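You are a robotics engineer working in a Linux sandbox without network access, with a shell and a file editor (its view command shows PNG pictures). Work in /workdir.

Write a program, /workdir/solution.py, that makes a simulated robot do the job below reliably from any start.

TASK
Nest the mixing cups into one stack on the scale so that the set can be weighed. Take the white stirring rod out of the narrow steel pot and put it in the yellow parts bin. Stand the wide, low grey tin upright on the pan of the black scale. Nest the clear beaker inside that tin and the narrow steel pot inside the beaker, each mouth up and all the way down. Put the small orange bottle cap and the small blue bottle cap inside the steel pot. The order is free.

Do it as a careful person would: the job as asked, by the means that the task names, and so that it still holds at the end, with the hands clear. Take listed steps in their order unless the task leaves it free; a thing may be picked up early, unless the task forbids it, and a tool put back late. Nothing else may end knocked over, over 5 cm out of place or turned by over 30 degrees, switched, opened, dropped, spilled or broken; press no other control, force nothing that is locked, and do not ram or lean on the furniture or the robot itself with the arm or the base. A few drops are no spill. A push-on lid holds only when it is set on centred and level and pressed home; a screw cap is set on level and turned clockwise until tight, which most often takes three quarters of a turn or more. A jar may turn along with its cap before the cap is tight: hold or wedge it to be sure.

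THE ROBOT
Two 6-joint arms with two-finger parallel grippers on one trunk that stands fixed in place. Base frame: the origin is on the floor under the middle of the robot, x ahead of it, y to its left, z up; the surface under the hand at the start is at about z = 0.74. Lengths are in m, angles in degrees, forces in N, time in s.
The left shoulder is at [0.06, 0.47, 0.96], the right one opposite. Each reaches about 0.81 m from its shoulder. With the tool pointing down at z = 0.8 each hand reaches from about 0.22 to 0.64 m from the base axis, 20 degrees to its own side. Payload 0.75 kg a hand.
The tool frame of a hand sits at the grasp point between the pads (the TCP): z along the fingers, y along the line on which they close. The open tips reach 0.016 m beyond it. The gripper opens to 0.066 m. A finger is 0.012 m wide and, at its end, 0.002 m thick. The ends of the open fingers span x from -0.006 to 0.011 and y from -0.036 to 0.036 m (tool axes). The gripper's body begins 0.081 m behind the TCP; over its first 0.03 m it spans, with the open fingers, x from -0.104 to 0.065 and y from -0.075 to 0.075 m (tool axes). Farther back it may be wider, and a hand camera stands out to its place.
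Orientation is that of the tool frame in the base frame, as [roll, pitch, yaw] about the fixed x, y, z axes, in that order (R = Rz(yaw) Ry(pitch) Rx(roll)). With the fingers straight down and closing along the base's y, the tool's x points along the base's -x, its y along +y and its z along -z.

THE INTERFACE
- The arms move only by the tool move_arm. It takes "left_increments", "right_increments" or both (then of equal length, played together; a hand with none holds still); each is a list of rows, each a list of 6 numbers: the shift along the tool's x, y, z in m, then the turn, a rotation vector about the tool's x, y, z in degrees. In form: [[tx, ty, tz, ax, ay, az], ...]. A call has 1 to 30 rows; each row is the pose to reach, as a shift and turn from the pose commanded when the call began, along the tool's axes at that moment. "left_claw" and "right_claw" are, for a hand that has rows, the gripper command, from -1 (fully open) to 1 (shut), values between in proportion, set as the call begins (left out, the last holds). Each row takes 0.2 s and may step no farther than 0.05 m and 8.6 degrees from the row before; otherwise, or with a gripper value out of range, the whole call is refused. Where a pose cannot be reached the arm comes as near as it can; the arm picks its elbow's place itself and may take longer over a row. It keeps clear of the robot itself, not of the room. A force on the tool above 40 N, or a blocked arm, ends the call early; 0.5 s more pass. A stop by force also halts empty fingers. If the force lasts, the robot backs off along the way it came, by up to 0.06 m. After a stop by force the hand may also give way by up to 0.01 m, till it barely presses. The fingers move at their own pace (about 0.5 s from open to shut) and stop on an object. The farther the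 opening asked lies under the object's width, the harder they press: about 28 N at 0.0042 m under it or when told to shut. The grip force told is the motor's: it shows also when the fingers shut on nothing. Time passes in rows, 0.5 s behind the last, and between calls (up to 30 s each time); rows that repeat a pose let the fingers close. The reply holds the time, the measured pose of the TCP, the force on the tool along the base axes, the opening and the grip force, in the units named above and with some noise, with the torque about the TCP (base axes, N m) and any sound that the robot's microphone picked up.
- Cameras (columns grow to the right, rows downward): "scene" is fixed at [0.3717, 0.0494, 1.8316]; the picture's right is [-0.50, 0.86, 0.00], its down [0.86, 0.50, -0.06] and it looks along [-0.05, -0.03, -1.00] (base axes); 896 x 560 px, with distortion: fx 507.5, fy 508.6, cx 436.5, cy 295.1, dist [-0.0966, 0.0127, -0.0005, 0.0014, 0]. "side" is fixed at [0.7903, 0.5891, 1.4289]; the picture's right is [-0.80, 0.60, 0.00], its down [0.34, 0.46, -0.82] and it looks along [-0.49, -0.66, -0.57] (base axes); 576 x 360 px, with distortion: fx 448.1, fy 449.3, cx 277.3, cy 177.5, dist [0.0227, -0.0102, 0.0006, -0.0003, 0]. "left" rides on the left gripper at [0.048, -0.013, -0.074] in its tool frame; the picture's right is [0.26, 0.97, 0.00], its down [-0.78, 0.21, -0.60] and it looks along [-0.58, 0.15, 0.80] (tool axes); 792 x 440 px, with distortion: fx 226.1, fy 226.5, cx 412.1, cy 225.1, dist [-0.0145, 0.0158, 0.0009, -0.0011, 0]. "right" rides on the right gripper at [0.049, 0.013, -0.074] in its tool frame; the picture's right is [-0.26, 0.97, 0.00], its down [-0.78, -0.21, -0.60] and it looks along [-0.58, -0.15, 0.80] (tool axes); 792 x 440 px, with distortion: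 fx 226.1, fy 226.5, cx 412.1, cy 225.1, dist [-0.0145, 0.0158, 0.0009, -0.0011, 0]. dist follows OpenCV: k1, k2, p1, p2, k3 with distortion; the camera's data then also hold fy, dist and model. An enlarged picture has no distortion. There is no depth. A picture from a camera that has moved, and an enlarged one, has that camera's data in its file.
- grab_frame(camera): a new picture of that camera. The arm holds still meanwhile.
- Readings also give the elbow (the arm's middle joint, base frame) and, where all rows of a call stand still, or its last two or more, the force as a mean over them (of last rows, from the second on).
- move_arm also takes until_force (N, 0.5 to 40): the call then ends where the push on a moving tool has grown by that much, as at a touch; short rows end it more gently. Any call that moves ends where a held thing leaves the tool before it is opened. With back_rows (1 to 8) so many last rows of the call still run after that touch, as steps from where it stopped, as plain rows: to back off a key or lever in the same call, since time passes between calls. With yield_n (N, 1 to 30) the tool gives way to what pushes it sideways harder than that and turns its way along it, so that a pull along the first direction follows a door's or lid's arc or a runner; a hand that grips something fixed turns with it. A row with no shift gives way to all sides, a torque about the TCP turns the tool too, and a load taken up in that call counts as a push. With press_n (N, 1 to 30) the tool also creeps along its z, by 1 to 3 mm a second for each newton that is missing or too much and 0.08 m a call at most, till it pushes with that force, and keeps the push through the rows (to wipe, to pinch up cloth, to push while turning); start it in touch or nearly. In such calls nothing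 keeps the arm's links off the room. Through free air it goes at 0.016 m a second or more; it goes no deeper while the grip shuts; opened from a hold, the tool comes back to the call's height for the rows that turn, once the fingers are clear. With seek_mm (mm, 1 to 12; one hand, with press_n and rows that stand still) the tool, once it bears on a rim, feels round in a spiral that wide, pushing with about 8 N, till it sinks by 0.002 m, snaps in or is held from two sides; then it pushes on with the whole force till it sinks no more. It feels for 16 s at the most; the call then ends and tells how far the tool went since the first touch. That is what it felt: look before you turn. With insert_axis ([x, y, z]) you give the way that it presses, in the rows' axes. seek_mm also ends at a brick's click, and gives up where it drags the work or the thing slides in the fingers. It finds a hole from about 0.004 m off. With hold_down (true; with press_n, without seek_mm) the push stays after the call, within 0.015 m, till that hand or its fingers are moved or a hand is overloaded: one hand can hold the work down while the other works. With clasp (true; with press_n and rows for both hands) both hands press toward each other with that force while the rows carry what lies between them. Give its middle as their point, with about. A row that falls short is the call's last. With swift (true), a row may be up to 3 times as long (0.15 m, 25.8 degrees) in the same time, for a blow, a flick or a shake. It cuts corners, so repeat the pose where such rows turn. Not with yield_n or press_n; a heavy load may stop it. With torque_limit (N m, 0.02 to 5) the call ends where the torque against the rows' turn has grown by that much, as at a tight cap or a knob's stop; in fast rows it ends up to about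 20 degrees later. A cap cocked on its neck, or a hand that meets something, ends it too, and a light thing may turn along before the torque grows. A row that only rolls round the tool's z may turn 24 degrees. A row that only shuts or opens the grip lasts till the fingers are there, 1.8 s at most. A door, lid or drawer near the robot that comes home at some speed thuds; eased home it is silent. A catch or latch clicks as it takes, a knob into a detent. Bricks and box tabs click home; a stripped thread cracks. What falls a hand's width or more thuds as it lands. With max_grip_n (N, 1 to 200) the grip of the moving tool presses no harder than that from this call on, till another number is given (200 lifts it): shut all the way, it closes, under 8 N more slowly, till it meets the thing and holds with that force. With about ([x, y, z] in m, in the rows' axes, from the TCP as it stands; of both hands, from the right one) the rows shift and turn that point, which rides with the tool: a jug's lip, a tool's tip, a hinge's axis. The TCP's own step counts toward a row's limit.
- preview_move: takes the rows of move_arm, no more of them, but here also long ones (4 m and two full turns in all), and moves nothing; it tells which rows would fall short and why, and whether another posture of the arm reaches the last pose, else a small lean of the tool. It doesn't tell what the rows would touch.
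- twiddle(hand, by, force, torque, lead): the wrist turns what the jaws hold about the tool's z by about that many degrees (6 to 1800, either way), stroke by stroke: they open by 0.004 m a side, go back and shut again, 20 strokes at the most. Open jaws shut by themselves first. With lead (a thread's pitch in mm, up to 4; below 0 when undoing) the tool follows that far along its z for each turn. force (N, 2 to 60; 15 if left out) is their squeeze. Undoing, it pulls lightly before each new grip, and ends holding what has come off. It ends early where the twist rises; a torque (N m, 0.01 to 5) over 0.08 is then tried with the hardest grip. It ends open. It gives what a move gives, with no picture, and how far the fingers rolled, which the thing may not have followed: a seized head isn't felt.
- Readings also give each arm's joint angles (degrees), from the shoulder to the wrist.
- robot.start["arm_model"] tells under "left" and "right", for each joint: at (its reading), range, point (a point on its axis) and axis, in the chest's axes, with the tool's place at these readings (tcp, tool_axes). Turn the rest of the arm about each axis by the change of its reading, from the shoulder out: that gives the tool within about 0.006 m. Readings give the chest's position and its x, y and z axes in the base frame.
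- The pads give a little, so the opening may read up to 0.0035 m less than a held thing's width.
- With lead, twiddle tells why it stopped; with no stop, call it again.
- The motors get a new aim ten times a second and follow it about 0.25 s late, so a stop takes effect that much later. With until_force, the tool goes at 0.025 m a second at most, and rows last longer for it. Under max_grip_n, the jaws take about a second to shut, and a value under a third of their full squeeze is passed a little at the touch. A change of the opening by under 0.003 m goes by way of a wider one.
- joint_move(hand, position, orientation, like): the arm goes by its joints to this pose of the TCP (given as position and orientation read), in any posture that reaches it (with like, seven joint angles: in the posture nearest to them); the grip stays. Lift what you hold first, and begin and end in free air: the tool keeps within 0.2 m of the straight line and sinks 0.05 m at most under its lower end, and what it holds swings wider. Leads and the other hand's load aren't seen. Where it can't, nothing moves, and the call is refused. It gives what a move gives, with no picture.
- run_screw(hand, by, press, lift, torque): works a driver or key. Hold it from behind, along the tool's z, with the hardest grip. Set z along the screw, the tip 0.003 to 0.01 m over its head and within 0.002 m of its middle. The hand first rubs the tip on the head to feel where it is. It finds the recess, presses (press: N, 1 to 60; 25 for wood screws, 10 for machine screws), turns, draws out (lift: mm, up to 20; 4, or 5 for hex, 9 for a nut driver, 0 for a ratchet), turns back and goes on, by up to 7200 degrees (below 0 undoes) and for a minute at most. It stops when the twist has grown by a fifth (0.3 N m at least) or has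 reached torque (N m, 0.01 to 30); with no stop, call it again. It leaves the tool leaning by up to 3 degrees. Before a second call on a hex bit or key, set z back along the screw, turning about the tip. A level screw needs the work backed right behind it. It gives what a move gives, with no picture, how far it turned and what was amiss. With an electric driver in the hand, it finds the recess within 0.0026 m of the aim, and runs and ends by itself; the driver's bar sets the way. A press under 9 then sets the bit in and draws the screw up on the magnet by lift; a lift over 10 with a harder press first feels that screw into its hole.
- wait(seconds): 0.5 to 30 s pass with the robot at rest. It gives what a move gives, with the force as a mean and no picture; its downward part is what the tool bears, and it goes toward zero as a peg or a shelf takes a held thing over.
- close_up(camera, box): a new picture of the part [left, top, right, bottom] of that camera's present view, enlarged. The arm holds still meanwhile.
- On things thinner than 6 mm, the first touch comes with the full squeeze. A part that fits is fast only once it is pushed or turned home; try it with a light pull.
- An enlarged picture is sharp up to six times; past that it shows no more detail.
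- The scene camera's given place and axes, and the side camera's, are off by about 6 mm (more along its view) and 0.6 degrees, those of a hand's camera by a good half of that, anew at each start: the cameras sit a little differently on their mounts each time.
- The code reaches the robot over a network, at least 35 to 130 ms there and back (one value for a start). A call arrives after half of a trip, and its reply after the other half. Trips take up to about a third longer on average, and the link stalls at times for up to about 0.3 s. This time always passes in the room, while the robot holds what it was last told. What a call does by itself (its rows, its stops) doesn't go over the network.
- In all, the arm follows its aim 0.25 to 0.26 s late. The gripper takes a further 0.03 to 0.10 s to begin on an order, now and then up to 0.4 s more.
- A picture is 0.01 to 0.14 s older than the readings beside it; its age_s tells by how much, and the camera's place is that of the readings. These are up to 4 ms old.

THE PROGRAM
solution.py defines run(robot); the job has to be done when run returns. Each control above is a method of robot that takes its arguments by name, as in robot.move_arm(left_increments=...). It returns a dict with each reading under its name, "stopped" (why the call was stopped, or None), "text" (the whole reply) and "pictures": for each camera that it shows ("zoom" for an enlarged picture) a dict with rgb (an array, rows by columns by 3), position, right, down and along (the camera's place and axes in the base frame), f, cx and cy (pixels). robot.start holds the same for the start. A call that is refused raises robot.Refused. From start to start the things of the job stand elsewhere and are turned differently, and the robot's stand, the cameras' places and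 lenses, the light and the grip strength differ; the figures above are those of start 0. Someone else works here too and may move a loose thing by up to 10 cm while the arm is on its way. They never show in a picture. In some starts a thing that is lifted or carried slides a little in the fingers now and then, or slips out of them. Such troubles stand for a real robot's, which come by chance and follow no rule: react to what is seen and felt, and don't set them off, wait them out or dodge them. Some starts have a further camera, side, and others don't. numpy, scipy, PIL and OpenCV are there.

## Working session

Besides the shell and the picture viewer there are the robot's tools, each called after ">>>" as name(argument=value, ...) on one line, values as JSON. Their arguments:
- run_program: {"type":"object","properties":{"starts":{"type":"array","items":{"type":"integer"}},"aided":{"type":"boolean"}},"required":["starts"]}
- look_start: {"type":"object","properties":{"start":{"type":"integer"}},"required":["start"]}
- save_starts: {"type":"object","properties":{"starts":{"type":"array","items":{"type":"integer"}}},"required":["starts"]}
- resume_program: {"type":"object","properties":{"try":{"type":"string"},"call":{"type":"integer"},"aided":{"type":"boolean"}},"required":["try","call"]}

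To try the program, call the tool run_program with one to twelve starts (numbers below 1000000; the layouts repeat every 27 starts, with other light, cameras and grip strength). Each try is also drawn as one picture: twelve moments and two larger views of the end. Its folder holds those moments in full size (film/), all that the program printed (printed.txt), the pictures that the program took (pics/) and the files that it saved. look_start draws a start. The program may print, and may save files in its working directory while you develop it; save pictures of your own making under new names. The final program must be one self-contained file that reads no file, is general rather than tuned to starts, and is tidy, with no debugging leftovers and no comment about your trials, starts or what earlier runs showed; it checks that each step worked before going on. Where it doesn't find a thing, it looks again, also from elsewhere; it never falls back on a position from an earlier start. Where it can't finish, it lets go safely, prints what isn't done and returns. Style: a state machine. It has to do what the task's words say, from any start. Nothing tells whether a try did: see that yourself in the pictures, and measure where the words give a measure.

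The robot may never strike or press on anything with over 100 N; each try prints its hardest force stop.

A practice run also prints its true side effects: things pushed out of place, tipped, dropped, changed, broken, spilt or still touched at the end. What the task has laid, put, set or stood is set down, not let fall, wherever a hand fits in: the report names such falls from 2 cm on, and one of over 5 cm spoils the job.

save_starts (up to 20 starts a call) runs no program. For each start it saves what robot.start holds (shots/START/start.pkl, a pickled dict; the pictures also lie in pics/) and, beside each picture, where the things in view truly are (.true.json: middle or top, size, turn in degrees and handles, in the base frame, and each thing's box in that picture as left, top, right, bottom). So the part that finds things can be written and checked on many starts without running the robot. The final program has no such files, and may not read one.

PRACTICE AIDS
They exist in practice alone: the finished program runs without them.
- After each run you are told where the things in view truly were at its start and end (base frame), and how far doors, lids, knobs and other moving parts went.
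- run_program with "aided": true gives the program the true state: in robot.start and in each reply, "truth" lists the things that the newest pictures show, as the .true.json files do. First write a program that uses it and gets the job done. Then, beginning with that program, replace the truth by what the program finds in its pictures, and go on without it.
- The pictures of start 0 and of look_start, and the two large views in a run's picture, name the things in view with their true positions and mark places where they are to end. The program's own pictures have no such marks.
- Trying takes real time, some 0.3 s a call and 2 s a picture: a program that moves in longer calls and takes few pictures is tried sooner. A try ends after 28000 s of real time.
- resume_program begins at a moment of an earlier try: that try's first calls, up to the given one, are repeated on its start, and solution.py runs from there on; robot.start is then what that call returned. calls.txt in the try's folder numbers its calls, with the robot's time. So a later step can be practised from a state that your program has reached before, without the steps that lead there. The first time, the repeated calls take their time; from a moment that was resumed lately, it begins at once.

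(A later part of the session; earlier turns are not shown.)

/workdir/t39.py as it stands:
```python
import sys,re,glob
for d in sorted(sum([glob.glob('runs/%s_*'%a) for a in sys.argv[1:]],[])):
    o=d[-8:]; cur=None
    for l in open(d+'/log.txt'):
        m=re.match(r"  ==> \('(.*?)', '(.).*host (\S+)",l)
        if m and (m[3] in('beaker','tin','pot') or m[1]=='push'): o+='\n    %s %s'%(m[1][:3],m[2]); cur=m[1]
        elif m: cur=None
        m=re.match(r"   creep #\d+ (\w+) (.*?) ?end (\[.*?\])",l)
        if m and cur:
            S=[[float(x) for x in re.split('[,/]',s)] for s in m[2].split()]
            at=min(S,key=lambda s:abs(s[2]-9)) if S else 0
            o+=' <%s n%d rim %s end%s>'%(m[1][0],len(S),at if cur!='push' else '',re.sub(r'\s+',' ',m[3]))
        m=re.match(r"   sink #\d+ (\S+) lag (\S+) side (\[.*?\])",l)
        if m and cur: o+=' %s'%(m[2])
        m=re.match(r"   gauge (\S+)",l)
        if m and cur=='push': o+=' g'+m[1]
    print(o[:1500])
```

>>> run_program(starts=[167,179,184,190,199,210,215,192,211,196])

```text
start 167: the program ran to its end; ended at 685 s after 401 calls; force stops 0; side effects: none; picture: runs/037_start167/film.png
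truly, at the start (base frame, m): stirring rod middle [0.3, 0.209, 0.816], turned -90.0 degrees; repair kit bin middle [0.456, 0.291, 0.802], turned -21.0 degrees; scrap tin middle [0.263, -0.154, 0.77], turned 149.0 degrees; bench scale pan top [0.468, 0.038, 0.758], turned -90.0 degrees; lab beaker middle [0.399, -0.269, 0.787], turned 119.0 degrees; stirrer pot middle [0.3, 0.228, 0.78], turned -90.0 degrees; lid middle [0.28, 0.108, 0.748], turned -90.0 degrees; lid middle [0.28, -0.022, 0.748], turned -90.0 degrees; bench scale tare button middle [0.364, -0.017, 0.759], slid to -0.0 (shut 0.0, open 0.002); bench scale middle [0.45, 0.038, 0.749], turned -90.0 degrees; bore gauge middle [0.63, -0.142, 0.91], turned -90.0 degrees; stator middle [0.45, -0.5, 0.907], turned 95.0 degrees
truly, at the end (base frame, m): stirring rod middle [0.455, 0.304, 0.75], turned -107.0 degrees; repair kit bin middle [0.456, 0.291, 0.802], turned -21.0 degrees; scrap tin middle [0.471, 0.045, 0.788], turned 147.0 degrees; bench scale pan top [0.468, 0.038, 0.758], turned -90.0 degrees; lab beaker middle [0.472, 0.043, 0.809], turned 171.0 degrees; stirrer pot middle [0.47, 0.043, 0.807], turned -98.0 degrees; lid middle [0.469, 0.037, 0.795], turned -88.0 degrees; lid middle [0.472, 0.039, 0.778], turned -82.0 degrees; stator middle [0.45, -0.5, 0.907], turned 95.0 degrees; pad of route cards middle [0.32, 0.55, 0.745], turned -90.0 degrees; earthing finger middle [0.571, -0.5, 0.809], slid to 0.006 (shut 0.0, open 0.012); index button middle [0.545, 0.615, 0.818], slid to -0.0 (shut 0.0, open 0.004)
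truly, parts that move: bench scale tare button slides from 0 (shut) to 2 (open) mm: -0 at the start, -0 to -0 on the way, -0 at the end; index button slides from 0 (shut) to 4 (open) mm: -0 at the start, -0 to -0 on the way, -0 at the end; earthing finger slides from 0 (shut) to 12 (open) mm: 6 at the start, 6 to 6 on the way, 6 at the end; barcode scanner trigger turns from 0 (shut) to 12 (open) degrees: -0 at the start, -0 to -0 on the way, -0 at the end; air valve turns from 0 (shut) to 90 (open) degrees: 90 at the start, 90 to 90 on the way, 90 at the end
Done: the cups are nested on the scale.

start 179: the program ran to its end; ended at 741 s after 411 calls; force stops 0; side effects: none; picture: runs/037_start179/film.png
truly, at the start (base frame, m): stirring rod middle [0.356, 0.101, 0.816], turned -90.0 degrees; repair kit bin middle [0.478, 0.272, 0.802], turned -104.0 degrees; scrap tin middle [0.398, -0.292, 0.77], turned 5.0 degrees; bench scale pan top [0.524, -0.07, 0.758], turned -90.0 degrees; lab beaker middle [0.517, -0.228, 0.787], turned 34.0 degrees; stirrer pot middle [0.356, 0.12, 0.78], turned -90.0 degrees; lid middle [0.336, 0.0, 0.748], turned -90.0 degrees; lid middle [0.336, -0.13, 0.748], turned -90.0 degrees; bench scale tare button middle [0.42, -0.125, 0.759], slid to -0.0 (shut 0.0, open 0.002); bench scale middle [0.506, -0.07, 0.749], turned -90.0 degrees
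truly, at the end (base frame, m): stirring rod middle [0.479, 0.288, 0.75], turned 141.0 degrees; repair kit bin middle [0.478, 0.272, 0.802], turned -104.0 degrees; scrap tin middle [0.526, -0.068, 0.788], turned 19.0 degrees; bench scale pan top [0.524, -0.07, 0.758], turned -90.0 degrees; lab beaker middle [0.524, -0.068, 0.809], turned 61.0 degrees; stirrer pot middle [0.525, -0.066, 0.806], turned -106.0 degrees; lid middle [0.524, -0.065, 0.794], turned -96.0 degrees; lid middle [0.524, -0.067, 0.778], turned -93.0 degrees; stator middle [0.55, -0.55, 0.907], turned 95.0 degrees; pad of route cards middle [0.42, 0.5, 0.745], turned -90.0 degrees; bench scale tare button middle [0.42, -0.125, 0.759], slid to -0.0 (shut 0.0, open 0.002)
truly, parts that move: bench scale tare button slides from 0 (shut) to 2 (open) mm: -0 at the start, -0 to -0 on the way, -0 at the end; air valve turns from 0 (shut) to 90 (open) degrees: 90 at the start, 90 to 90 on the way, 90 at the end; index button slides from 0 (shut) to 4 (open) mm: -0 at the start, -0 to -0 on the way, -0 at the end; earthing finger slides from 0 (shut) to 12 (open) mm: 6 at the start, 6 to 6 on the way, 6 at the end
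Done: the cups are nested on the scale.

start 184: the program ran to its end; ended at 695 s after 397 calls; force stops 0; side effects: none; picture: runs/037_start184/film.png
truly, at the start (base frame, m): stirring rod middle [0.339, 0.101, 0.816], turned -90.0 degrees; repair kit bin middle [0.517, 0.219, 0.802], turned 3.0 degrees; scrap tin middle [0.378, -0.294, 0.77], turned 2.0 degrees; bench scale pan top [0.507, -0.07, 0.758], turned -90.0 degrees; lab beaker middle [0.519, -0.308, 0.787], turned -139.0 degrees; stirrer pot middle [0.339, 0.12, 0.78], turned -90.0 degrees; lid middle [0.319, 0.0, 0.748], turned -90.0 degrees; lid middle [0.319, -0.13, 0.748], turned -90.0 degrees; stator middle [0.45, -0.55, 0.907], turned 95.0 degrees; bore gauge middle [0.669, -0.25, 0.91], turned -90.0 degrees; bench scale tare button middle [0.403, -0.125, 0.759], slid to -0.0 (shut 0.0, open 0.002); earth lead middle [0.706, -0.419, 0.75]; bench scale middle [0.489, -0.07, 0.749], turned -90.0 degrees
truly, at the end (base frame, m): stirring rod middle [0.5, 0.22, 0.75], turned -76.0 degrees; repair kit bin middle [0.518, 0.219, 0.802], turned 3.0 degrees; scrap tin middle [0.511, -0.064, 0.788], turned 17.0 degrees; bench scale pan top [0.507, -0.07, 0.758], turned -90.0 degrees; lab beaker middle [0.513, -0.063, 0.809], turned -106.0 degrees; stirrer pot middle [0.512, -0.065, 0.807], turned -119.0 degrees; lid middle [0.515, -0.054, 0.79], turned -139.0 degrees; lid middle [0.513, -0.074, 0.779], turned -94.0 degrees; stator middle [0.45, -0.55, 0.907], turned 95.0 degrees; pad of route cards middle [0.32, 0.5, 0.745], turned -90.0 degrees; index button middle [0.545, 0.565, 0.818], slid to -0.0 (shut 0.0, open 0.004); sponge middle [0.35, 0.65, 0.756]; bench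 scale tare button middle [0.403, -0.125, 0.759], slid to -0.0 (shut 0.0, open 0.002); earthing finger middle [0.571, -0.55, 0.809], slid to 0.006 (shut 0.0, open 0.012)
truly, parts that move: bench scale tare button slides from 0 (shut) to 2 (open) mm: -0 at the start, -0 to -0 on the way, -0 at the end; index button slides from 0 (shut) to 4 (open) mm: -0 at the start, -0 to -0 on the way, -0 at the end; earthing finger slides from 0 (shut) to 12 (open) mm: 6 at the start, 6 to 6 on the way, 6 at the end; air valve turns from 0 (shut) to 90 (open) degrees: 90 at the start, 90 to 90 on the way, 90 at the end; emergency stop slides from 0 (shut) to 8 (open) mm: 0 at the start, 0 to 0 on the way, 0 at the end
Done: the cups are nested on the scale.

start 190: the program ran to its end; ended at 725 s after 414 calls; force stops 0; side effects: none; picture: runs/037_start190/film.png
truly, at the start (base frame, m): stirring rod middle [0.35, 0.189, 0.816], turned -90.0 degrees; repair kit bin middle [0.54, 0.268, 0.802], turned 0.0 degrees; scrap tin middle [0.319, -0.25, 0.77], turned 75.0 degrees; bench scale pan top [0.518, 0.018, 0.758], turned -90.0 degrees; lab beaker middle [0.444, -0.222, 0.787], turned -70.0 degrees; stirrer pot middle [0.35, 0.208, 0.78], turned -90.0 degrees; lid middle [0.33, 0.088, 0.748], turned -90.0 degrees; lid middle [0.33, -0.042, 0.748], turned -90.0 degrees; bench scale tare button middle [0.414, -0.037, 0.759], slid to -0.0 (shut 0.0, open 0.002); bench scale middle [0.5, 0.018, 0.749], turned -90.0 degrees; bore gauge middle [0.68, -0.162, 0.91], turned -90.0 degrees
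truly, at the end (base frame, m): stirring rod middle [0.551, 0.264, 0.75], turned 57.0 degrees; repair kit bin middle [0.54, 0.268, 0.802], turned 0.0 degrees; scrap tin middle [0.502, 0.016, 0.788], turned 79.0 degrees; bench scale pan top [0.518, 0.018, 0.758], turned -90.0 degrees; lab beaker middle [0.501, 0.015, 0.809], turned -39.0 degrees; stirrer pot middle [0.502, 0.014, 0.807], turned -104.0 degrees; lid middle [0.495, 0.014, 0.794], turned -91.0 degrees; lid middle [0.499, 0.014, 0.778], turned -85.0 degrees; stator middle [0.5, -0.55, 0.907], turned 95.0 degrees; pad of route cards middle [0.37, 0.5, 0.745], turned -90.0 degrees; sponge middle [0.4, 0.65, 0.756]
truly, parts that move: bench scale tare button slides from 0 (shut) to 2 (open) mm: -0 at the start, -0 to -0 on the way, -0 at the end; air valve turns from 0 (shut) to 90 (open) degrees: 90 at the start, 90 to 90 on the way, 90 at the end; index button slides from 0 (shut) to 4 (open) mm: -0 at the start, -0 to -0 on the way, -0 at the end; earthing finger slides from 0 (shut) to 12 (open) mm: 6 at the start, 6 to 6 on the way, 6 at the end
approach: the beaker is not where it was seen
Done: the cups are nested on the scale.

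start 199: the program ran to its end; ended at 772 s after 427 calls; force stops 0; side effects: none; picture: runs/037_start199/film.png
truly, at the start (base frame, m): stirring rod middle [0.335, 0.151, 0.816], turned -90.0 degrees; repair kit bin middle [0.522, 0.222, 0.802], turned -5.0 degrees; scrap tin middle [0.408, -0.297, 0.77], turned 86.0 degrees; bench scale pan top [0.503, -0.02, 0.758], turned -90.0 degrees; lab beaker middle [0.51, -0.17, 0.787], turned -167.0 degrees; stirrer pot middle [0.335, 0.17, 0.78], turned -90.0 degrees; lid middle [0.315, 0.05, 0.748], turned -90.0 degrees; lid middle [0.315, -0.08, 0.748], turned -90.0 degrees; bench scale tare button middle [0.399, -0.075, 0.759], slid to -0.0 (shut 0.0, open 0.002); bench scale middle [0.485, -0.02, 0.749], turned -90.0 degrees; stator middle [0.45, -0.5, 0.907], turned 95.0 degrees; bore gauge middle [0.665, -0.2, 0.91], turned -90.0 degrees
truly, at the end (base frame, m): stirring rod middle [0.523, 0.221, 0.75], turned 86.0 degrees; repair kit bin middle [0.522, 0.222, 0.802], turned -5.0 degrees; scrap tin middle [0.488, -0.017, 0.788], turned 113.0 degrees; bench scale pan top [0.503, -0.02, 0.758], turned -90.0 degrees; lab beaker middle [0.488, -0.015, 0.809], turned -146.0 degrees; stirrer pot middle [0.487, -0.016, 0.806], turned -108.0 degrees; lid middle [0.484, -0.017, 0.794], turned -95.0 degrees; lid middle [0.486, -0.015, 0.778], turned -90.0 degrees; stator middle [0.45, -0.5, 0.907], turned 95.0 degrees; pad of route cards middle [0.32, 0.55, 0.745], turned -90.0 degrees; earthing finger middle [0.571, -0.5, 0.809], slid to 0.006 (shut 0.0, open 0.012); index button middle [0.545, 0.615, 0.818], slid to -0.0 (shut 0.0, open 0.004)
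truly, parts that move: bench scale tare button slides from 0 (shut) to 2 (open) mm: -0 at the start, -0 to -0 on the way, -0 at the end; index button slides from 0 (shut) to 4 (open) mm: -0 at the start, -0 to -0 on the way, -0 at the end; earthing finger slides from 0 (shut) to 12 (open) mm: 6 at the start, 6 to 6 on the way, 6 at the end; air valve turns from 0 (shut) to 90 (open) degrees: 90 at the start, 90 to 90 on the way, 90 at the end; emergency stop slides from 0 (shut) to 8 (open) mm: 0 at the start, 0 to 0 on the way, 0 at the end; barcode scanner trigger turns from 0 (shut) to 12 (open) degrees: -0 at the start, -0 to -0 on the way, -0 at the end
approach: the tin is not where it was seen
Done: the cups are nested on the scale.

start 210: the program ran to its end; ended at 725 s after 408 calls; force stops 0; side effects: none; picture: runs/037_start210/film.png
truly, at the start (base frame, m): stirring rod middle [0.35, 0.176, 0.816], turned -90.0 degrees; repair kit bin middle [0.54, 0.255, 0.802], turned 0.0 degrees; scrap tin middle [0.35, -0.155, 0.77], turned 33.0 degrees; bench scale pan top [0.518, 0.005, 0.758], turned -90.0 degrees; lab beaker middle [0.523, -0.164, 0.787], turned 74.0 degrees; stirrer pot middle [0.35, 0.195, 0.78], turned -90.0 degrees; lid middle [0.33, 0.075, 0.748], turned -90.0 degrees; lid middle [0.33, -0.055, 0.748], turned -90.0 degrees; bench scale tare button middle [0.414, -0.05, 0.759], slid to -0.0 (shut 0.0, open 0.002); bench scale middle [0.5, 0.005, 0.749], turned -90.0 degrees
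truly, at the end (base frame, m): stirring rod middle [0.545, 0.256, 0.75], turned -93.0 degrees; repair kit bin middle [0.54, 0.255, 0.802], turned 0.0 degrees; scrap tin middle [0.51, 0.005, 0.788], turned 40.0 degrees; bench scale pan top [0.518, 0.005, 0.758], turned -90.0 degrees; lab beaker middle [0.51, 0.002, 0.809], turned 121.0 degrees; stirrer pot middle [0.509, 0.004, 0.806], turned -97.0 degrees; lid middle [0.504, 0.005, 0.794], turned -83.0 degrees; lid middle [0.502, 0.008, 0.778], turned -76.0 degrees; stator middle [0.5, -0.55, 0.907], turned 95.0 degrees; pad of route cards middle [0.37, 0.5, 0.745], turned -90.0 degrees; sponge middle [0.4, 0.65, 0.756]
truly, parts that move: bench scale tare button slides from 0 (shut) to 2 (open) mm: -0 at the start, -0 to -0 on the way, -0 at the end; barcode scanner trigger turns from 0 (shut) to 12 (open) degrees: -0 at the start, -0 to -0 on the way, -0 at the end; air valve turns from 0 (shut) to 90 (open) degrees: 90 at the start, 90 to 90 on the way, 90 at the end; index button slides from 0 (shut) to 4 (open) mm: -0 at the start, -0 to -0 on the way, -0 at the end; emergency stop slides from 0 (shut) to 8 (open) mm: 0 at the start, 0 to 0 on the way, 0 at the end; earthing finger slides from 0 (shut) to 12 (open) mm: 6 at the start, 6 to 6 on the way, 6 at the end
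approach: the tin is not where it was seen
Done: the cups are nested on the scale.

start 215: the program ran to its end; ended at 724 s after 390 calls; force stops 0; side effects: none; picture: runs/037_start215/film.png
truly, at the start (base frame, m): stirring rod middle [0.4, 0.138, 0.816], turned -90.0 degrees; repair kit bin middle [0.562, 0.209, 0.802], turned -14.0 degrees; scrap tin middle [0.434, -0.32, 0.77], turned 164.0 degrees; bench scale pan top [0.568, -0.033, 0.758], turned -90.0 degrees; lab beaker middle [0.434, -0.184, 0.787], turned -155.0 degrees; stirrer pot middle [0.4, 0.157, 0.78], turned -90.0 degrees; lid middle [0.38, 0.037, 0.748], turned -90.0 degrees; lid middle [0.38, -0.093, 0.748], turned -90.0 degrees; bench scale tare button middle [0.464, -0.088, 0.759], slid to -0.0 (shut 0.0, open 0.002); bench scale middle [0.55, -0.033, 0.749], turned -90.0 degrees; bore gauge middle [0.73, -0.213, 0.91], turned -90.0 degrees
truly, at the end (base frame, m): stirring rod middle [0.573, 0.197, 0.75], turned -83.0 degrees; repair kit bin middle [0.562, 0.209, 0.802], turned -14.0 degrees; scrap tin middle [0.558, -0.039, 0.788], turned 178.0 degrees; bench scale pan top [0.568, -0.033, 0.758], turned -90.0 degrees; lab beaker middle [0.559, -0.036, 0.809], turned -145.0 degrees; stirrer pot middle [0.558, -0.037, 0.806], turned -107.0 degrees; lid middle [0.562, -0.032, 0.794], turned -95.0 degrees; lid middle [0.558, -0.034, 0.778], turned -86.0 degrees; pad of route cards middle [0.42, 0.45, 0.745], turned -90.0 degrees; stator middle [0.55, -0.6, 0.907], turned 95.0 degrees; sponge middle [0.45, 0.6, 0.756]
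truly, parts that move: bench scale tare button slides from 0 (shut) to 2 (open) mm: -0 at the start, -0 to -0 on the way, -0 at the end; air valve turns from 0 (shut) to 90 (open) degrees: 90 at the start, 90 to 90 on the way, 90 at the end; index button slides from 0 (shut) to 4 (open) mm: -0 at the start, -0 to -0 on the way, -0 at the end; emergency stop slides from 0 (shut) to 8 (open) mm: 0 at the start, 0 to 0 on the way, 0 at the end; earthing finger slides from 0 (shut) to 12 (open) mm: 6 at the start, 6 to 6 on the way, 6 at the end
Done: the cups are nested on the scale.

start 192: the program ran to its end; ended at 682 s after 390 calls; force stops 0; side effects: none; picture: runs/037_start192/film.png
truly, at the start (base frame, m): stirring rod middle [0.4, 0.15, 0.816], turned -90.0 degrees; repair kit bin middle [0.58, 0.277, 0.802], turned -175.0 degrees; scrap tin middle [0.425, -0.235, 0.77], turned 46.0 degrees; bench scale pan top [0.568, -0.021, 0.758], turned -90.0 degrees; lab beaker middle [0.559, -0.299, 0.787], turned 122.0 degrees; stirrer pot middle [0.4, 0.169, 0.78], turned -90.0 degrees; lid middle [0.38, 0.049, 0.748], turned -90.0 degrees; lid middle [0.38, -0.081, 0.748], turned -90.0 degrees; bench scale tare button middle [0.464, -0.076, 0.759], slid to -0.0 (shut 0.0, open 0.002); bench scale middle [0.55, -0.021, 0.749], turned -90.0 degrees
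truly, at the end (base frame, m): stirring rod middle [0.592, 0.281, 0.75], turned 103.0 degrees; repair kit bin middle [0.58, 0.277, 0.802], turned -175.0 degrees; scrap tin middle [0.553, -0.015, 0.788], turned 57.0 degrees; bench scale pan top [0.568, -0.021, 0.758], turned -90.0 degrees; lab beaker middle [0.552, -0.015, 0.809], turned 161.0 degrees; stirrer pot middle [0.55, -0.014, 0.806], turned -109.0 degrees; lid middle [0.546, -0.016, 0.794], turned -100.0 degrees; lid middle [0.547, -0.013, 0.778], turned -92.0 degrees; pad of route cards middle [0.42, 0.5, 0.745], turned -90.0 degrees; stator middle [0.55, -0.55, 0.907], turned 95.0 degrees
truly, parts that move: bench scale tare button slides from 0 (shut) to 2 (open) mm: -0 at the start, -0 to -0 on the way, -0 at the end; barcode scanner trigger turns from 0 (shut) to 12 (open) degrees: -0 at the start, -0 to -0 on the way, -0 at the end; air valve turns from 0 (shut) to 90 (open) degrees: 90 at the start, 90 to 90 on the way, 90 at the end; index button slides from 0 (shut) to 4 (open) mm: -0 at the start, -0 to -0 on the way, -0 at the end; emergency stop slides from 0 (shut) to 8 (open) mm: 0 at the start, 0 to 0 on the way, 0 at the end; call button slides from 0 (shut) to 4 (open) mm: -0 at the start, -0 to -0 on the way, -0 at the end; earthing finger slides from 0 (shut) to 12 (open) mm: 6 at the start, 6 to 6 on the way, 6 at the end
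Done: the cups are nested on the scale.

start 211: the program ran to its end; ended at 833 s after 444 calls; force stops 0; side effects: none; picture: runs/037_start211/film.png
truly, at the start (base frame, m): stirring rod middle [0.339, 0.101, 0.816], turned -90.0 degrees; repair kit bin middle [0.517, 0.219, 0.802], turned 3.0 degrees; scrap tin middle [0.378, -0.294, 0.77], turned 2.0 degrees; bench scale pan top [0.507, -0.07, 0.758], turned -90.0 degrees; lab beaker middle [0.519, -0.308, 0.787], turned -139.0 degrees; stirrer pot middle [0.339, 0.12, 0.78], turned -90.0 degrees; lid middle [0.319, 0.0, 0.748], turned -90.0 degrees; lid middle [0.319, -0.13, 0.748], turned -90.0 degrees; bench scale tare button middle [0.403, -0.125, 0.759], slid to -0.0 (shut 0.0, open 0.002); bench scale middle [0.489, -0.07, 0.749], turned -90.0 degrees; stator middle [0.45, -0.55, 0.907], turned 95.0 degrees; bore gauge middle [0.669, -0.25, 0.91], turned -90.0 degrees
truly, at the end (base frame, m): stirring rod middle [0.533, 0.226, 0.75], turned -96.0 degrees; repair kit bin middle [0.517, 0.219, 0.802], turned 3.0 degrees; scrap tin middle [0.507, -0.066, 0.788], turned 10.0 degrees; bench scale pan top [0.507, -0.07, 0.758], turned -90.0 degrees; lab beaker middle [0.509, -0.066, 0.809], turned -121.0 degrees; stirrer pot middle [0.508, -0.067, 0.807], turned -121.0 degrees; lid middle [0.507, -0.071, 0.795], turned -120.0 degrees; lid middle [0.504, -0.071, 0.779], turned -111.0 degrees; stator middle [0.45, -0.55, 0.907], turned 95.0 degrees; pad of route cards middle [0.32, 0.5, 0.745], turned -90.0 degrees; index button middle [0.545, 0.565, 0.818], slid to -0.0 (shut 0.0, open 0.004); sponge middle [0.35, 0.65, 0.756]; bench scale tare button middle [0.403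, -0.125, 0.759], slid to -0.0 (shut 0.0, open 0.002); earthing finger middle [0.571, -0.55, 0.809], slid to 0.006 (shut 0.0, open 0.012)
truly, parts that move: bench scale tare button slides from 0 (shut) to 2 (open) mm: -0 at the start, -0 to -0 on the way, -0 at the end; index button slides from 0 (shut) to 4 (open) mm: -0 at the start, -0 to -0 on the way, -0 at the end; earthing finger slides from 0 (shut) to 12 (open) mm: 6 at the start, 6 to 6 on the way, 6 at the end; barcode scanner trigger turns from 0 (shut) to 12 (open) degrees: -0 at the start, -0 to -0 on the way, -0 at the end; air valve turns from 0 (shut) to 90 (open) degrees: 90 at the start, 90 to 90 on the way, 90 at the end
approach: the tin is not where it was seen
Done: the cups are nested on the scale.

start 196: the program ran to its end; ended at 713 s after 394 calls; force stops 0; side effects: none; picture: runs/037_start196/film.png
truly, at the start (base frame, m): stirring rod middle [0.35, 0.192, 0.816], turned -90.0 degrees; repair kit bin middle [0.502, 0.262, 0.802], turned -7.0 degrees; scrap tin middle [0.386, -0.187, 0.77], turned -58.0 degrees; bench scale pan top [0.518, 0.021, 0.758], turned -90.0 degrees; lab beaker middle [0.533, -0.152, 0.787], turned 56.0 degrees; stirrer pot middle [0.35, 0.211, 0.78], turned -90.0 degrees; lid middle [0.33, 0.091, 0.748], turned -90.0 degrees; lid middle [0.33, -0.039, 0.748], turned -90.0 degrees; bench scale tare button middle [0.414, -0.034, 0.759], slid to -0.0 (shut 0.0, open 0.002); bench scale middle [0.5, 0.021, 0.749], turned -90.0 degrees; barcode scanner middle [0.69, 0.311, 0.836], turned 90.0 degrees; barcode scanner trigger middle [0.724, 0.311, 0.865], turned to -0.0 degrees (shut 0.0, open 12.0); pad of route cards middle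 [0.37, 0.5, 0.745], turned -90.0 degrees; air valve middle [0.72, 0.384, 0.814], turned to 90.0 degrees (shut 0.0, open 90.0); bore gauge middle [0.68, -0.159, 0.91], turned -90.0 degrees; index button middle [0.595, 0.565, 0.818], slid to -0.0 (shut 0.0, open 0.004)
truly, at the end (base frame, m): stirring rod middle [0.499, 0.257, 0.746], turned -14.0 degrees; repair kit bin middle [0.502, 0.262, 0.802], turned -7.0 degrees; scrap tin middle [0.503, 0.026, 0.788], turned -52.0 degrees; bench scale pan top [0.518, 0.021, 0.758], turned -90.0 degrees; lab beaker middle [0.504, 0.022, 0.809], turned 86.0 degrees; stirrer pot middle [0.505, 0.024, 0.806], turned -106.0 degrees; lid middle [0.501, 0.021, 0.794], turned -90.0 degrees; lid middle [0.505, 0.023, 0.778], turned -84.0 degrees; stator middle [0.5, -0.55, 0.907], turned 95.0 degrees; pad of route cards middle [0.37, 0.5, 0.745], turned -90.0 degrees
truly, parts that move: bench scale tare button slides from 0 (shut) to 2 (open) mm: -0 at the start, -0 to -0 on the way, -0 at the end; barcode scanner trigger turns from 0 (shut) to 12 (open) degrees: -0 at the start, -0 to -0 on the way, -0 at the end; air valve turns from 0 (shut) to 90 (open) degrees: 90 at the start, 90 to 90 on the way, 90 at the end; index button slides from 0 (shut) to 4 (open) mm: -0 at the start, -0 to -0 on the way, -0 at the end
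Done: the cups are nested on the scale.
```

```bash
cd /workdir && mkdir -p old/v037 && cp head.py vis.py kin.py things.py plan.py job.py dev.py old/v037/ && python t39.py 037; grep -h "XX\|!!" runs/037_*/log.txt | cut -c1-220 | head -40
```

```text
start167
    blu l 0.8 <T n12 rim [-0.0, 0.7, 8.4, 1.0] end[0.3 0.1 0.4]> -0.2
    ora l -0.5 <T n11 rim [0.3, 0.0, 9.7, 1.0] end[-0.3 0.6 0.4]> 0.4
    pot l -1.3 <T n11 rim [-0.3, 0.5, 7.9, 1.0] end[-0.3 -0. 0.3]> 1.3 0.9 0.1 0.9 5.3
    pus l g19.0 g19.0 g-5.5 g-5.5 0.8 <T n3 rim  end[0.8 1. 0.2]> g-10.5
    bea l -0.1 <T n11 rim [0.1, -0.1, 9.3, 0.0] end[-0.1 0. -0.7]> -0.0 -0.6 0.3 0.2 3.2
start179
    blu l 0.6 <T n11 rim [-0.2, 0.7, 8.9, -0.0] end[0. 0.2 0. ]> 0.6
    ora l -1.7 <T n11 rim [-0.1, 0.7, 10.6, -0.0] end[-0.5 0.3 -0.5]> 0.9
    pot l 0.1 <T n12 rim [-0.0, -0.6, 9.1, 2.0] end[ 0.1 -0.2 0.1]> -0.3 -0.4 1.2 0.5 5.7
    pus l g18.0 g18.0 g-6.5 g-7.0 -3.3 <T n2 rim  end[ 0.1 2.4 -0.4]> g-10.5
    bea r -9.7 <T n12 rim [0.3, 0.1, 8.4, -1.0] end[-0.1 0.3 0.1]> 0.5 1.1 1.2 1.7 1.9 6.6
start184
    blu l -0.6 <T n11 rim [-0.3, 0.0, 8.9, -0.0] end[-0. -0.3 -0.5]> 0.7
    ora l 0.9 <T n11 rim [0.1, 0.3, 9.2, 0.0] end[-0.3 0.1 -1.3]> 1.1
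    pot l 0.8 <T n10 rim [-0.5, -0.5, 8.7, -2.0] end[-0. 0.1 -0.2]> 0.9 0.2 0.5 0.7 5.4
    pus l g20.0 g19.0 g-5.0 g-5.5 -0.3 <T n6 rim  end[ 0. -1.4 -0.3]> g-10.5
    bea r 0.4 <T n12 rim [0.3, 0.3, 8.7, 2.0] end[ 0.5 0.3 -0.9]> 0.8 0.3 1.2 1.4 4.6
start190
    blu l 0.5 <T n12 rim [-0.0, -0.2, 8.4, 1.0] end[-0.3 0.4 -0.3]> 0.9
    ora l 0.3 <T n11 rim [0.1, 0.6, 8.0, 1.0] end[-0.6 0.2 0.5]> -1.0
    pot l -3.3 <T n12 rim [-0.1, 0.2, 8.9, 2.0] end[0.1 0.1 0.5]> 0.9 1.0 0.0 -0.3 5.7
    pus l g20.0 g21.0 g-5.5 g-6.0 -0.6 <T n3 rim  end[0.8 0.3 0.2]> g-11.0
    bea l -2.0 <T n9 rim [-0.4, 0.7, 8.2, -3.0] end[-0.1 0.3 0.4]> 1.7 2.5 1.9 3.6 4.7
start192
    blu l 0.2 <T n10 rim [-0.1, 0.0, 9.1, 0.0] end[-1.2 0.9 -0.6]> 1.4
    ora l -1.7 <T n11 rim [1.0, -1.4, 9.5, 1.0] end[ 0.1 -0.1 0.1]> 0.1
    pot l 1.0 <T n11 rim [0.2, 0.8, 8.8, 2.0] end[0.3 0.6 0.5]> 0.5 0.9 0.8 1.3 4.9
    pus l g19.0 g18.5 g-5.0 g-5.0 0.1 <T n4 rim  end[0.5 0.4 0.2]> g-10.5
    bea r -1.3 <T n10 rim [0.4, -1.2, 8.8, -2.0] end[0.5 0.3 0.4]> 1.5 1.6 1.2 -0.8 6.0
start196
    blu l -0.1 <T n11 rim [-0.4, 0.1, 9.0, 0.0] end[-0.9 0.2 0. ]> -1.5
    ora l -0.2 <T n10 rim [-0.6, -0.3, 10.1, -1.0] end[ 0.1 0.5 -0.7]> 0.6
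    pot l -5.8 <T n13 rim [1.2, -1.1, 8.9, 4.0] end[-1.1 2.2 -1.8]> -0.3 2.0 1.3 -0.1 5.7
    pus l g19.0 g18.5 g-5.5 g-5.0 -0.2 <T n4 rim  end[-0.1 0.9 -0.6]> g-10.5
    bea l -6.6 <T n12 rim [-0.1, -0.6, 10.1, -5.0] end[-0.3 -0.2 -0. ]> -0.1 2.9 4.4 4.9 6.5
start199
    blu l 0.7 <T n10 rim [0.4, 0.8, 10.0, 1.0] end[-0.6 0.4 -0.4]> 0.9
    ora l -1.7 <T n12 rim [0.4, -1.8, 8.3, -1.0] end[ 0.8 0.6 -0.6]> -0.2
    pot l 0.5 <T n10 rim [-0.9, 0.1, 8.5, -1.0] end[ 0. 0.5 -0.3]> 2.2 1.4 1.8 3.0 6.4
    pus l g20.0 g19.5 g-8.0 g-8.0 -0.3 <T n4 rim  end[ 1.2 -0.1 -0.2]> g-11.0
    bea r -6.2 <T n9 rim [0.9, 0.0, 9.1, -4.0] end[-0.1 -0.8 -0.6]> 3.9 3.4 3.1 2.6 4.2
start210
    blu l 1.1 <T n12 rim [0.1, -0.5, 8.6, 2.0] end[-0.7 0.5 0.1]> -2.4
    ora l -1.0 <T n10 rim [-0.2, -0.1, 9.0, -0.0] end[-0.2 0.9 -0.1]> -0.1
    pot l -3.3 <T n11 rim [-0.0, -0.2, 8.5, -1.0] end[-0.6 0.9 -1.1]> 2.3 2.4 2.0 2.6 6.2
    pus l g21.0 g21.0 g-5.5 g-5.5 1.1 <T n3 rim  end[0.7 1.2 0.4]> g-10.5
    bea l 0.1 <T n10 rim [0.6, 0.0, 9.4, -2.0] end[-0.6 -0.1 -0.9]> 1.9 2.1 3.2 3.0 4.0
start211
    blu l 0.1 <T n11 rim [-0.5, -0.1, 8.0, -1.0] end[-1.1 -0.3 0. ]> -1.3
    ora l -2.4 <T n10 rim [-1.4, 1.3, 9.2, -2.0] end[ 0.7 -0.2 0.6]> 1.6
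    pot l -4.9 <T n11 rim [0.8, -0.1, 9.7, 1.0] end[-0.8 1.5 -2.3]> 0.5 1.5 2.3 1.6 6.5
    pus l g20.0 g20.0 g-6.0 g-6.5 1.6 <T n4 rim  end[ 0.7 -0.1 0.5]> g-10.0
    bea r -8.3 <T n12 rim [0.9, 1.4, 10.0, 3.0] end[-0.3 -0.3 0. ]> -0.5 5.6 4.7 4.8 4.6
start215
    blu l -0.2 <T n11 rim [-0.6, 0.0, 10.1, 1.0] end[0.5 0.1 0.3]> 0.8
    ora l -1.1 <T n12 rim [-0.6, -0.2, 9.1, 0.0] end[-0.3 0.4 -0.3]> 0.3
    pot l -0.3 <T n9 rim [0.8, -0.1, 9.4, -2.0] end[0.3 0.4 0.5]> 0.6 -0.5 0.2 0.3 5.9
    pus l g19.5 g19.0 g-5.5 g-6.0 -3.0 <T n1 rim  end[-0.1 1.9 0.3]> g-10.5
    bea r -1.6 <T n12 rim [-0.1, 0.7, 8.8, -0.0] end[-0.3 -0.5 -0.6]> 5.7 6.0 5.9 5.8 5.6
  XX Setback the beaker is not where it was seen
  XX Setback the tin is not where it was seen
  XX Setback the tin is not where it was seen
  XX Setback the tin is not where it was seen
```

```bash
cd /workdir && cat vis.py
```

```text
import math
import cv2
import numpy as np
from scipy.spatial.transform import Rotation

UP = np.array([0.0, 0.0, 1.0])
UNSEEN = 0.25  # what an edge counts for where the picture cannot show it


def unit(v):
    v = np.asarray(v, float)
    return v / np.maximum(np.linalg.norm(v, axis=-1, keepdims=True), 1e-12)


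def turn(rotvec):
    return Rotation.from_rotvec(rotvec).as_matrix()


def rotvec_of(matrix):
    return Rotation.from_matrix(matrix).as_rotvec()


def about_up(angle):
    return turn(angle * UP)


def swing(a, b):
    """The least rotation that takes direction a to direction b."""
    a, b = unit(a), unit(b)
    cross = np.cross(a, b)
    return turn(unit(cross) * math.atan2(np.linalg.norm(cross), a @ b))


def angle_between(a, b):
    return math.degrees(math.acos(np.clip(unit(a) @ unit(b), -1, 1)))


class View:
    """A picture with its camera model and a mask of what is hidden in it."""

    def __init__(self, picture):
        self.rgb = np.ascontiguousarray(picture["rgb"])
        self.height, self.width = self.rgb.shape[:2]
        self.place = np.array(picture["position"], float)
        u, _, v = np.linalg.svd(np.array([picture[k] for k in ("right", "down", "along")], float).T)
        self.axes = u @ v
        self.focal = np.array([picture["f"], picture.get("fy", picture["f"])], float)
        self.centre = np.array([picture["cx"], picture["cy"]], float)
        self.dist = np.array(picture.get("dist", [0.0] * 5), float)
        self.hidden = np.zeros((self.height, self.width), np.uint8)
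        self._cache = {}

    def depth(self, points):
        return (np.asarray(points) - self.place) @ self.axes[:, 2]

    def project(self, points):
        local = (np.asarray(points) - self.place) @ self.axes
        xy = local[..., :2] / np.maximum(local[..., 2:], 1e-3)
        if self.dist.any():
            xy = np.clip(xy, -2.2, 2.2)
            k1, k2, p1, p2, k3 = self.dist
            x, y = xy[..., 0], xy[..., 1]
            r2 = x * x + y * y
            gain = 1 + r2 * (k1 + r2 * (k2 + r2 * k3))
            xy = np.stack([x * gain + 2 * p1 * x * y + p2 * (r2 + 2 * x * x),
                           y * gain + 2 * p2 * x * y + p1 * (r2 + 2 * y * y)], -1)
        return xy * self.focal + self.centre

    def ray(self, pixels):
        pixels = np.asarray(pixels, float)
        matrix = np.array([[self.focal[0], 0, self.centre[0]], [0, self.focal[1], self.centre[1]], [0, 0, 1]])
        xy = cv2.undistortPointsIter(pixels.reshape(-1, 1, 2), matrix, self.dist, None, None, (3, 30, 1e-8))
        xy = xy.reshape(pixels.shape)
        return np.concatenate([xy, np.ones_like(xy[..., :1])], -1) @ self.axes.T

    def on_level(self, pixels, z):
        ray = self.ray(pixels)
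        return self.place + ray * ((z - self.place[2]) / ray[..., 2:])

    def pixel_size(self, point):
        return self.depth(point) / self.focal[0]

    def sample(self, image, pixels):
        pixels = np.asarray(pixels, np.float32)
        flat = pixels.reshape(-1, pixels.shape[-2], 2)
        out = cv2.remap(image, flat, None, cv2.INTER_LINEAR, borderMode=cv2.BORDER_REPLICATE)
        return out.reshape(pixels.shape[:-1] + image.shape[2:])

    def shows(self, pixels):
        u, v = np.rint(pixels[..., 0]).astype(int), np.rint(pixels[..., 1]).astype(int)
        inside = (u >= 2) & (v >= 2) & (u < self.width - 2) & (v < self.height - 2)
        return inside & (self.hidden[np.clip(v, 0, self.height - 1), np.clip(u, 0, self.width - 1)] == 0)

    def hide(self, points, margin=3):
        """Mask the convex outline of some points of space."""
        hull = cv2.convexHull(np.clip(self.project(points), -9000, 9000).astype(np.int32))
        cv2.fillConvexPoly(self.hidden, hull, 1)
        cv2.polylines(self.hidden, [hull], True, 1, 2 * margin + 1)

    def hide_loop(self, points, width):
        """Mask a band along a closed line in space, if it lies ahead."""
        if self.depth(points).min() > 0.03:
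            thickness = 1 + int(width / self.pixel_size(points.mean(0)))
            cv2.polylines(self.hidden, [np.clip(self.project(points), -9000, 9000).astype(np.int32)], True, 1, thickness)

    def tone(self, mix):
        """The picture as one channel, in units of its grain."""
        if mix not in self._cache:
            tone = cv2.GaussianBlur(np.sqrt(self.rgb.astype(np.float32) + 6) @ np.float32(mix), (0, 0), 0.7)
            slope = cv2.Sobel(cv2.blur(tone, (1, 7)), -1, 1, 0) / 8
            grain = np.median(np.abs(slope - cv2.blur(slope, (7, 1)))) * 1.5
            self._cache[mix] = tone / max(grain, 0.012)
        return self._cache[mix]

    def edge_maps(self, mix, shrink):
        """For eight directions, how clear an edge lies near each pixel of the picture made smaller."""
        if (mix, shrink) not in self._cache:
            tone = cv2.resize(self.tone(mix), None, fx=1 / shrink, fy=1 / shrink, interpolation=cv2.INTER_AREA)
            gx, gy = (cv2.Sobel(tone, -1, *order) / 8 for order in ((1, 0), (0, 1)))
            x, y = np.meshgrid(np.arange(-5, 6), np.arange(-5, 6))
            maps = []
            for angle in np.arange(8) * np.pi / 8:
                c, s = math.cos(angle), math.sin(angle)
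                kernel = np.exp(-(x * c + y * s) ** 2 / 0.4 - (y * c - x * s) ** 2 / 12).astype(np.float32)
                across = np.abs(cv2.filter2D(c * gx + s * gy, -1, kernel / kernel.sum()))
                along = cv2.filter2D(np.abs(c * gy - s * gx), -1, kernel / kernel.sum())
                edge = np.maximum(across - 0.8 * along, 0)
                maps.append(cv2.GaussianBlur(cv2.dilate(clarity(edge), np.ones((2, 2))), (0, 0), 0.7))
            self._cache[mix, shrink] = np.array(maps)
        return self._cache[mix, shrink]


def clarity(slope):
    """From 0 for grain to 1 for a strong edge."""
    return np.clip(np.log(np.maximum(slope, 1.5) / 1.5) / math.log(12), 0, 1) ** 0.7


class Pose:
    """Where a shape was found, and how well the picture bears that out."""

    def __init__(self, centre, axes=None):
        self.centre = np.array(centre, float)
        self.axes = np.eye(3) if axes is None else axes
        self.score = self.support = self.seen = 0.0

    @property
    def axis(self):
        return self.axes[:, 2]

    def points(self, local):
        return self.centre + np.asarray(local) @ self.axes.T


def arc(radius, z, first, last, count, weight=1.0):
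    angles = first + (last - first) * (np.arange(count) + 0.5) / count
    c, s, zero = np.cos(angles), np.sin(angles), np.zeros(count)
    return np.c_[radius * c, radius * s, zero + z, -s, c, zero, zero + weight]


def segment(a, b, count, weight=1.0):
    a, b = np.array(a, float), np.array(b, float)
    steps = (np.arange(count)[:, None] + 0.5) / count
    return np.c_[a + steps * (b - a), np.tile(unit(b - a), (count, 1)), np.full(count, weight)]


GREY = (1 / 3, 1 / 3, 1 / 3)


class Cylinder:
    """A round thing; its origin is the middle of its top. Rings and floor are given by radius and level."""

    def __init__(self, rings, radii, height, body_weight, mix=GREY, floor=None):
        self.rings, self.radii, self.height, self.body_weight = rings, radii, height, body_weight
        self.mix, self.floor = mix, floor
        self.radius = self.size = radii[0]
        hoop = arc(1, 0, 0, 2 * np.pi, 24)[:, :3]
        self.rim = hoop * rings[0][0]
        self.corners = np.vstack([self.rim, hoop * radii[1] - height * UP])

    def mouth(self):
        return np.vstack([arc(radius, z, 0, 2 * np.pi, 60) for radius, z in self.rings])

    def body(self, eye, weight):
        """The two sides and the near part of the foot."""
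        top, foot = self.radii
        off, level = math.hypot(eye[0], eye[1]), top + (top - foot) * eye[2] / self.height
        if off <= level * 1.1:
            return np.empty((0, 7))
        facing, half = math.atan2(eye[1], eye[0]), math.acos(level / off)
        count = int(np.clip(25 * self.height * (off - level) / (abs(eye[2]) + self.height) / top, 1, 14))
        outs = [np.array([math.cos(side), math.sin(side), 0]) for side in (facing - half, facing + half)]
        return np.vstack([arc(foot, -self.height, facing - half, facing + half, int(4 + 20 * half), weight)]
                         + [segment(top * out - 0.003 * UP, foot * out - (self.height - 0.003) * UP, count, weight) for out in outs])

    def edges(self, eye):
        parts = [self.mouth(), self.body(eye, self.body_weight)]
        if self.floor:
            ring = arc(*self.floor, 0, 2 * np.pi, 60)
            at_mouth = ring[:, :2] + (eye[:2] - ring[:, :2]) * ring[:, 2:3] / (ring[:, 2:3] - eye[2])
            parts.append(ring[np.linalg.norm(at_mouth, axis=1) < self.rings[-1][0]])
        return np.vstack(parts)

    def hides(self, points, eye):
        """For each point, whether this thing stands between it and the eye."""
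        probes = points[:, None] + unit(eye - points)[:, None] * np.arange(0.001, 0.13, 0.002)[:, None]
        within = (np.linalg.norm(probes[..., :2], axis=-1) < self.radius) & (np.abs(probes[..., 2] / self.height + 0.5) < 0.5)
        return within.any(1)


class Nest:
    """A glass vessel with an opaque one in it, whose rim stands over its own by `rise` and is all that shows of it."""

    def __init__(self, outer, inner, rise):
        self.outer, self.inner, self.shift = outer, inner, rise * UP
        self.size, self.mix = outer.size, outer.mix
        self.corners = np.vstack([outer.corners, inner.corners + self.shift])

    def edges(self, eye):
        glass = np.vstack([self.outer.mouth(), self.outer.body(eye, self.inner.body_weight)])
        rim = self.inner.mouth() + np.r_[self.shift, 0, 0, 0, 0]
        return np.vstack([glass[~self.inner.hides(glass[:, :3] - self.shift, eye - self.shift)], rim])


class Wire:
    """A thing given by a fixed set of edges."""

    def __init__(self, parts, size, mix=GREY):
        self.parts, self.size, self.mix = np.vstack(parts), size, mix
        self.corners = self.parts[:, :3]

    def edges(self, eye):
        return self.parts


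class Block:
    """A convex thing given by its corners; its edges are its silhouette."""

    def __init__(self, corners, size, mix=GREY):
        self.corners, self.size, self.mix = np.array(corners, float), size, mix

    def edges(self, eye):
        local = (self.corners - eye) @ swing(UP, self.corners.mean(0) - eye)
        ring = self.corners[cv2.convexHull(np.float32(local[:, :2] / local[:, 2:]), returnPoints=False)[:, 0]]
        return np.vstack([segment(a, b, 1 + int(10 * np.linalg.norm(b - a) / self.size))
                          for a, b in zip(ring, np.roll(ring, 1, 0))])


def box_corners(xs, ys, zs):
    return np.array([[x, y, z] for x in xs for y in ys for z in zs], float)


def outline(view, shape, pose):
    """A shape's edge samples: points in space, pixels, normals in the picture, weights."""
    edges = shape.edges(pose.axes.T @ (view.place - pose.centre))
    points = pose.centre + edges[:, :3] @ pose.axes.T
    pixels = view.project(points)
    tangent = unit(view.project(points + 1e-4 * edges[:, 3:6] @ pose.axes.T) - pixels)
    return points, pixels, np.c_[tangent[:, 1], -tangent[:, 0]], edges[:, 6]


def edge_jacobian(view, pose, points, pixels, normals):
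    """How far each edge sample moves across its edge for a shift and a turn of the shape."""
    slope = np.stack([((view.project(points + 1e-4 * step) - pixels) * normals).sum(1) / 1e-4 for step in np.eye(3)], 1)
    return np.c_[slope, np.cross(points - pose.centre, slope)]


def moved(pose, twist):
    return Pose(pose.centre + twist[:3], turn(twist[3:]) @ pose.axes)


def sweep(view, shape, pose, twists, shrink):
    """Coarse score of a shape at each of many small displacements from a pose."""
    points, _, normals, weights = outline(view, shape, pose)
    maps = view.edge_maps(shape.mix, shrink)
    bins = np.rint(np.arctan2(normals[:, 1], normals[:, 0]) * 8 / np.pi).astype(int) % 8
    scores = []
    for chunk in np.array_split(twists, 1 + len(twists) // 1000):
        pixels = view.project(pose.centre + chunk[:, None, :3] + (points - pose.centre) @ turn(-chunk[:, 3:]))
        u, v = (np.clip((pixels[..., k] + 0.5) / shrink + 0.5, 0, maps.shape[2 - k] - 1).astype(int) for k in (0, 1))
        scores.append(np.where(view.shows(pixels), maps[bins, v, u], UNSEEN) @ weights / weights.sum())
    return np.concatenate(scores)


def best_apart(places, scores, count, gap):
    """Indices of the best places that lie at least `gap` apart."""
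    chosen, scores = [], scores.copy()
    while len(chosen) < count and scores.max() > -1:
        chosen.append(int(scores.argmax()))
        scores[np.linalg.norm(places - places[chosen[-1]], axis=1) < gap] = -2
    return chosen


def edge_profiles(view, mix, pixels, normals, span):
    """Edge clarity along each normal, kept at its peaks only, with their exact offsets."""
    offsets = np.arange(-math.ceil(span) - 1.5, math.ceil(span) + 2, 0.5)
    tangents = np.c_[-normals[:, 1], normals[:, 0]]
    line = pixels[:, None] + offsets[:, None] * normals[:, None]
    tone = sum(view.sample(view.tone(mix), line + k * tangents[:, None]) for k in (-3, -1.5, 0, 1.5, 3)) / 5
    slope = np.abs(tone[:, 3:] - tone[:, :-3]) / 1.5
    before, here, after = slope[:, :-2], slope[:, 1:-1], slope[:, 2:]
    peak = (here > before) & (here >= after)
    exact = (offsets[3:] + offsets[:-3])[1:-1] / 2 + 0.25 * (after - before) / np.maximum(2 * here - before - after, 1e-6)
    return np.where(peak, clarity(here), 0), np.where(peak, exact, 0)


def unlikeliness(twists, spread):
    squares = (twists / np.maximum(spread, 0.001)) ** 2
    return (0.004 * squares + 0.002 * squares ** 2).sum(-1)


def refine(view, shape, start, prior, spread, widths):
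    """Pull a shape onto the picture's edges. `spread` is the doubt about `prior`: three shifts, three turns."""
    pose = Pose(start.centre, start.axes)
    stiffness = np.diag(1 / spread ** 2)
    for index, width in enumerate(widths):
        points, pixels, normals, weights = outline(view, shape, pose)
        visible = weights * view.shows(pixels)
        away = np.r_[pose.centre - prior.centre, rotvec_of(pose.axes @ prior.axes.T)]
        clear, offsets = edge_profiles(view, shape.mix, pixels, normals, 2.5 * width)
        match = clear * np.exp(-0.5 * (offsets / width) ** 2)
        pick = np.arange(len(match)), match.argmax(1)
        if index < len(widths) - 1:
            trust = visible * match[pick] / (width * width + 1.0)
            jacobian = edge_jacobian(view, pose, points, pixels, normals)
            pose = moved(pose, np.linalg.solve(jacobian.T @ (jacobian * trust[:, None]) + stiffness,
                                               jacobian.T @ (trust * offsets[pick]) - stiffness @ away))
    pose.seen = visible.sum() / weights.sum()
    pose.support = float(match[pick] @ visible / max(visible.sum(), 1e-6))
    pose.score = pose.support * pose.seen + UNSEEN * (1 - pose.seen) - unlikeliness(away, spread)
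    return pose


def doubt(shift, lean, yaw):
    return 0.7 * np.maximum(np.r_[shift, np.radians([lean, lean, yaw])], 1e-7)


def coarseness(view, shape, pose):
    """By how much a picture may be made smaller with a shape still well drawn in it."""
    return 2 ** int(np.clip(round(math.log2(max(shape.size / view.pixel_size(pose.centre), 1) / 22)), 0, 3))


def polish(view, shape, start, prior, shift, lean=0.0, yaw=0.0):
    """Fit a shape from a start that is nearly right."""
    fine = max(1.0, coarseness(view, shape, prior) / 3.2)
    return refine(view, shape, start, prior, doubt(shift, lean, yaw), fine * np.array([2, 1.6, 1.3, 1.3, 1, 1, 1]))


def locate(view, shape, prior, shift, lean=0.0, yaw=0.0):
    """Find a shape within `shift` (x, y, z) of a prior pose, leaning or turned by up to some degrees."""
    random, spread, shrink = np.random.default_rng(0), doubt(shift, lean, yaw), coarseness(view, shape, prior)
    points, pixels, normals, weights = outline(view, shape, prior)
    jacobian = edge_jacobian(view, prior, points, pixels, normals)
    metric = jacobian.T @ (jacobian * weights[:, None]) / weights.sum()
    twists = random.uniform(-1, 1, (5000, 6)) * spread / 0.7
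    for level in (shrink, shrink, max(shrink // 2, 1)):
        scores = sweep(view, shape, prior, twists, level) - unlikeliness(twists, spread)
        root = np.linalg.cholesky(metric / level ** 2 + np.diag(4 / spread ** 2))
        parents = twists[best_apart(twists @ root, scores, 30, 0.9)]
        children = 0.45 * random.standard_normal((60, len(parents), 6)) @ np.linalg.inv(root)
        twists = np.vstack([parents, (parents + children).reshape(-1, 6)])
    leans = [np.radians([0, 0, 0, size * math.cos(angle), size * math.sin(angle), 0])
             for size in (2, 4.5) if size < 2 * lean for angle in size + np.arange(6) * np.pi / 3]
    found = prior
    for hops in (parents[:12], leans, 0.8 * random.standard_normal((10, 6)) @ np.linalg.inv(root)):
        found = best_of(polish(view, shape, moved(found, hop), prior, shift, lean, yaw) for hop in [np.zeros(6), *hops])
    return found


def best_of(poses):
    return max(poses, key=lambda pose: pose.score, default=None)


def finger_point(opening, side, x, y, back):
    return [x, side * (opening / 2 + y), -back]


def finger_wire(opening):
    """The outline of both finger blades, from the middle between their tips."""
    parts = []
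    for side in (-1, 1):
        ends = [finger_point(opening, side, *p) for p in (
            (0.0038, 0, 0), (-0.0038, 0, 0), (-0.0055, 0.0002, 0.002), (-0.0224, 0.0048, 0.05),
            (0.0052, 0.0032, 0.002), (0.011, 0.015, 0.03))]
        parts += [segment(*ends[0:2], 10), segment(*ends[2:4], 20), segment(*ends[4:6], 20)]
    return Wire(parts, 0.02)


def finger_hulls(opening):
    """Convex pieces that together cover both fingers."""
    blade = [(x, y, back) for back, xs, ys in ((0, (-0.005, 0.005), (0, 0.0025)),
                                               (0.05, (-0.0226, 0.0155), (0.0048, 0.024)))
             for x in xs for y in ys]
    root = [(x, y, back) for back, xs, ys in ((0.05, (-0.0226, 0.018), (0.0048, 0.024)),
                                              (0.058, (-0.026, 0.027), (0.0055, 0.027)),
                                              (0.07, (-0.031, 0.027), (0.0065, 0.027)),
                                              (0.085, (-0.024, 0.018), (0.0065, 0.027)))
            for x in xs for y in ys]
    return [np.array([finger_point(opening, side, *p) for p in piece]) for side in (-1, 1) for piece in (blade, root)]
```

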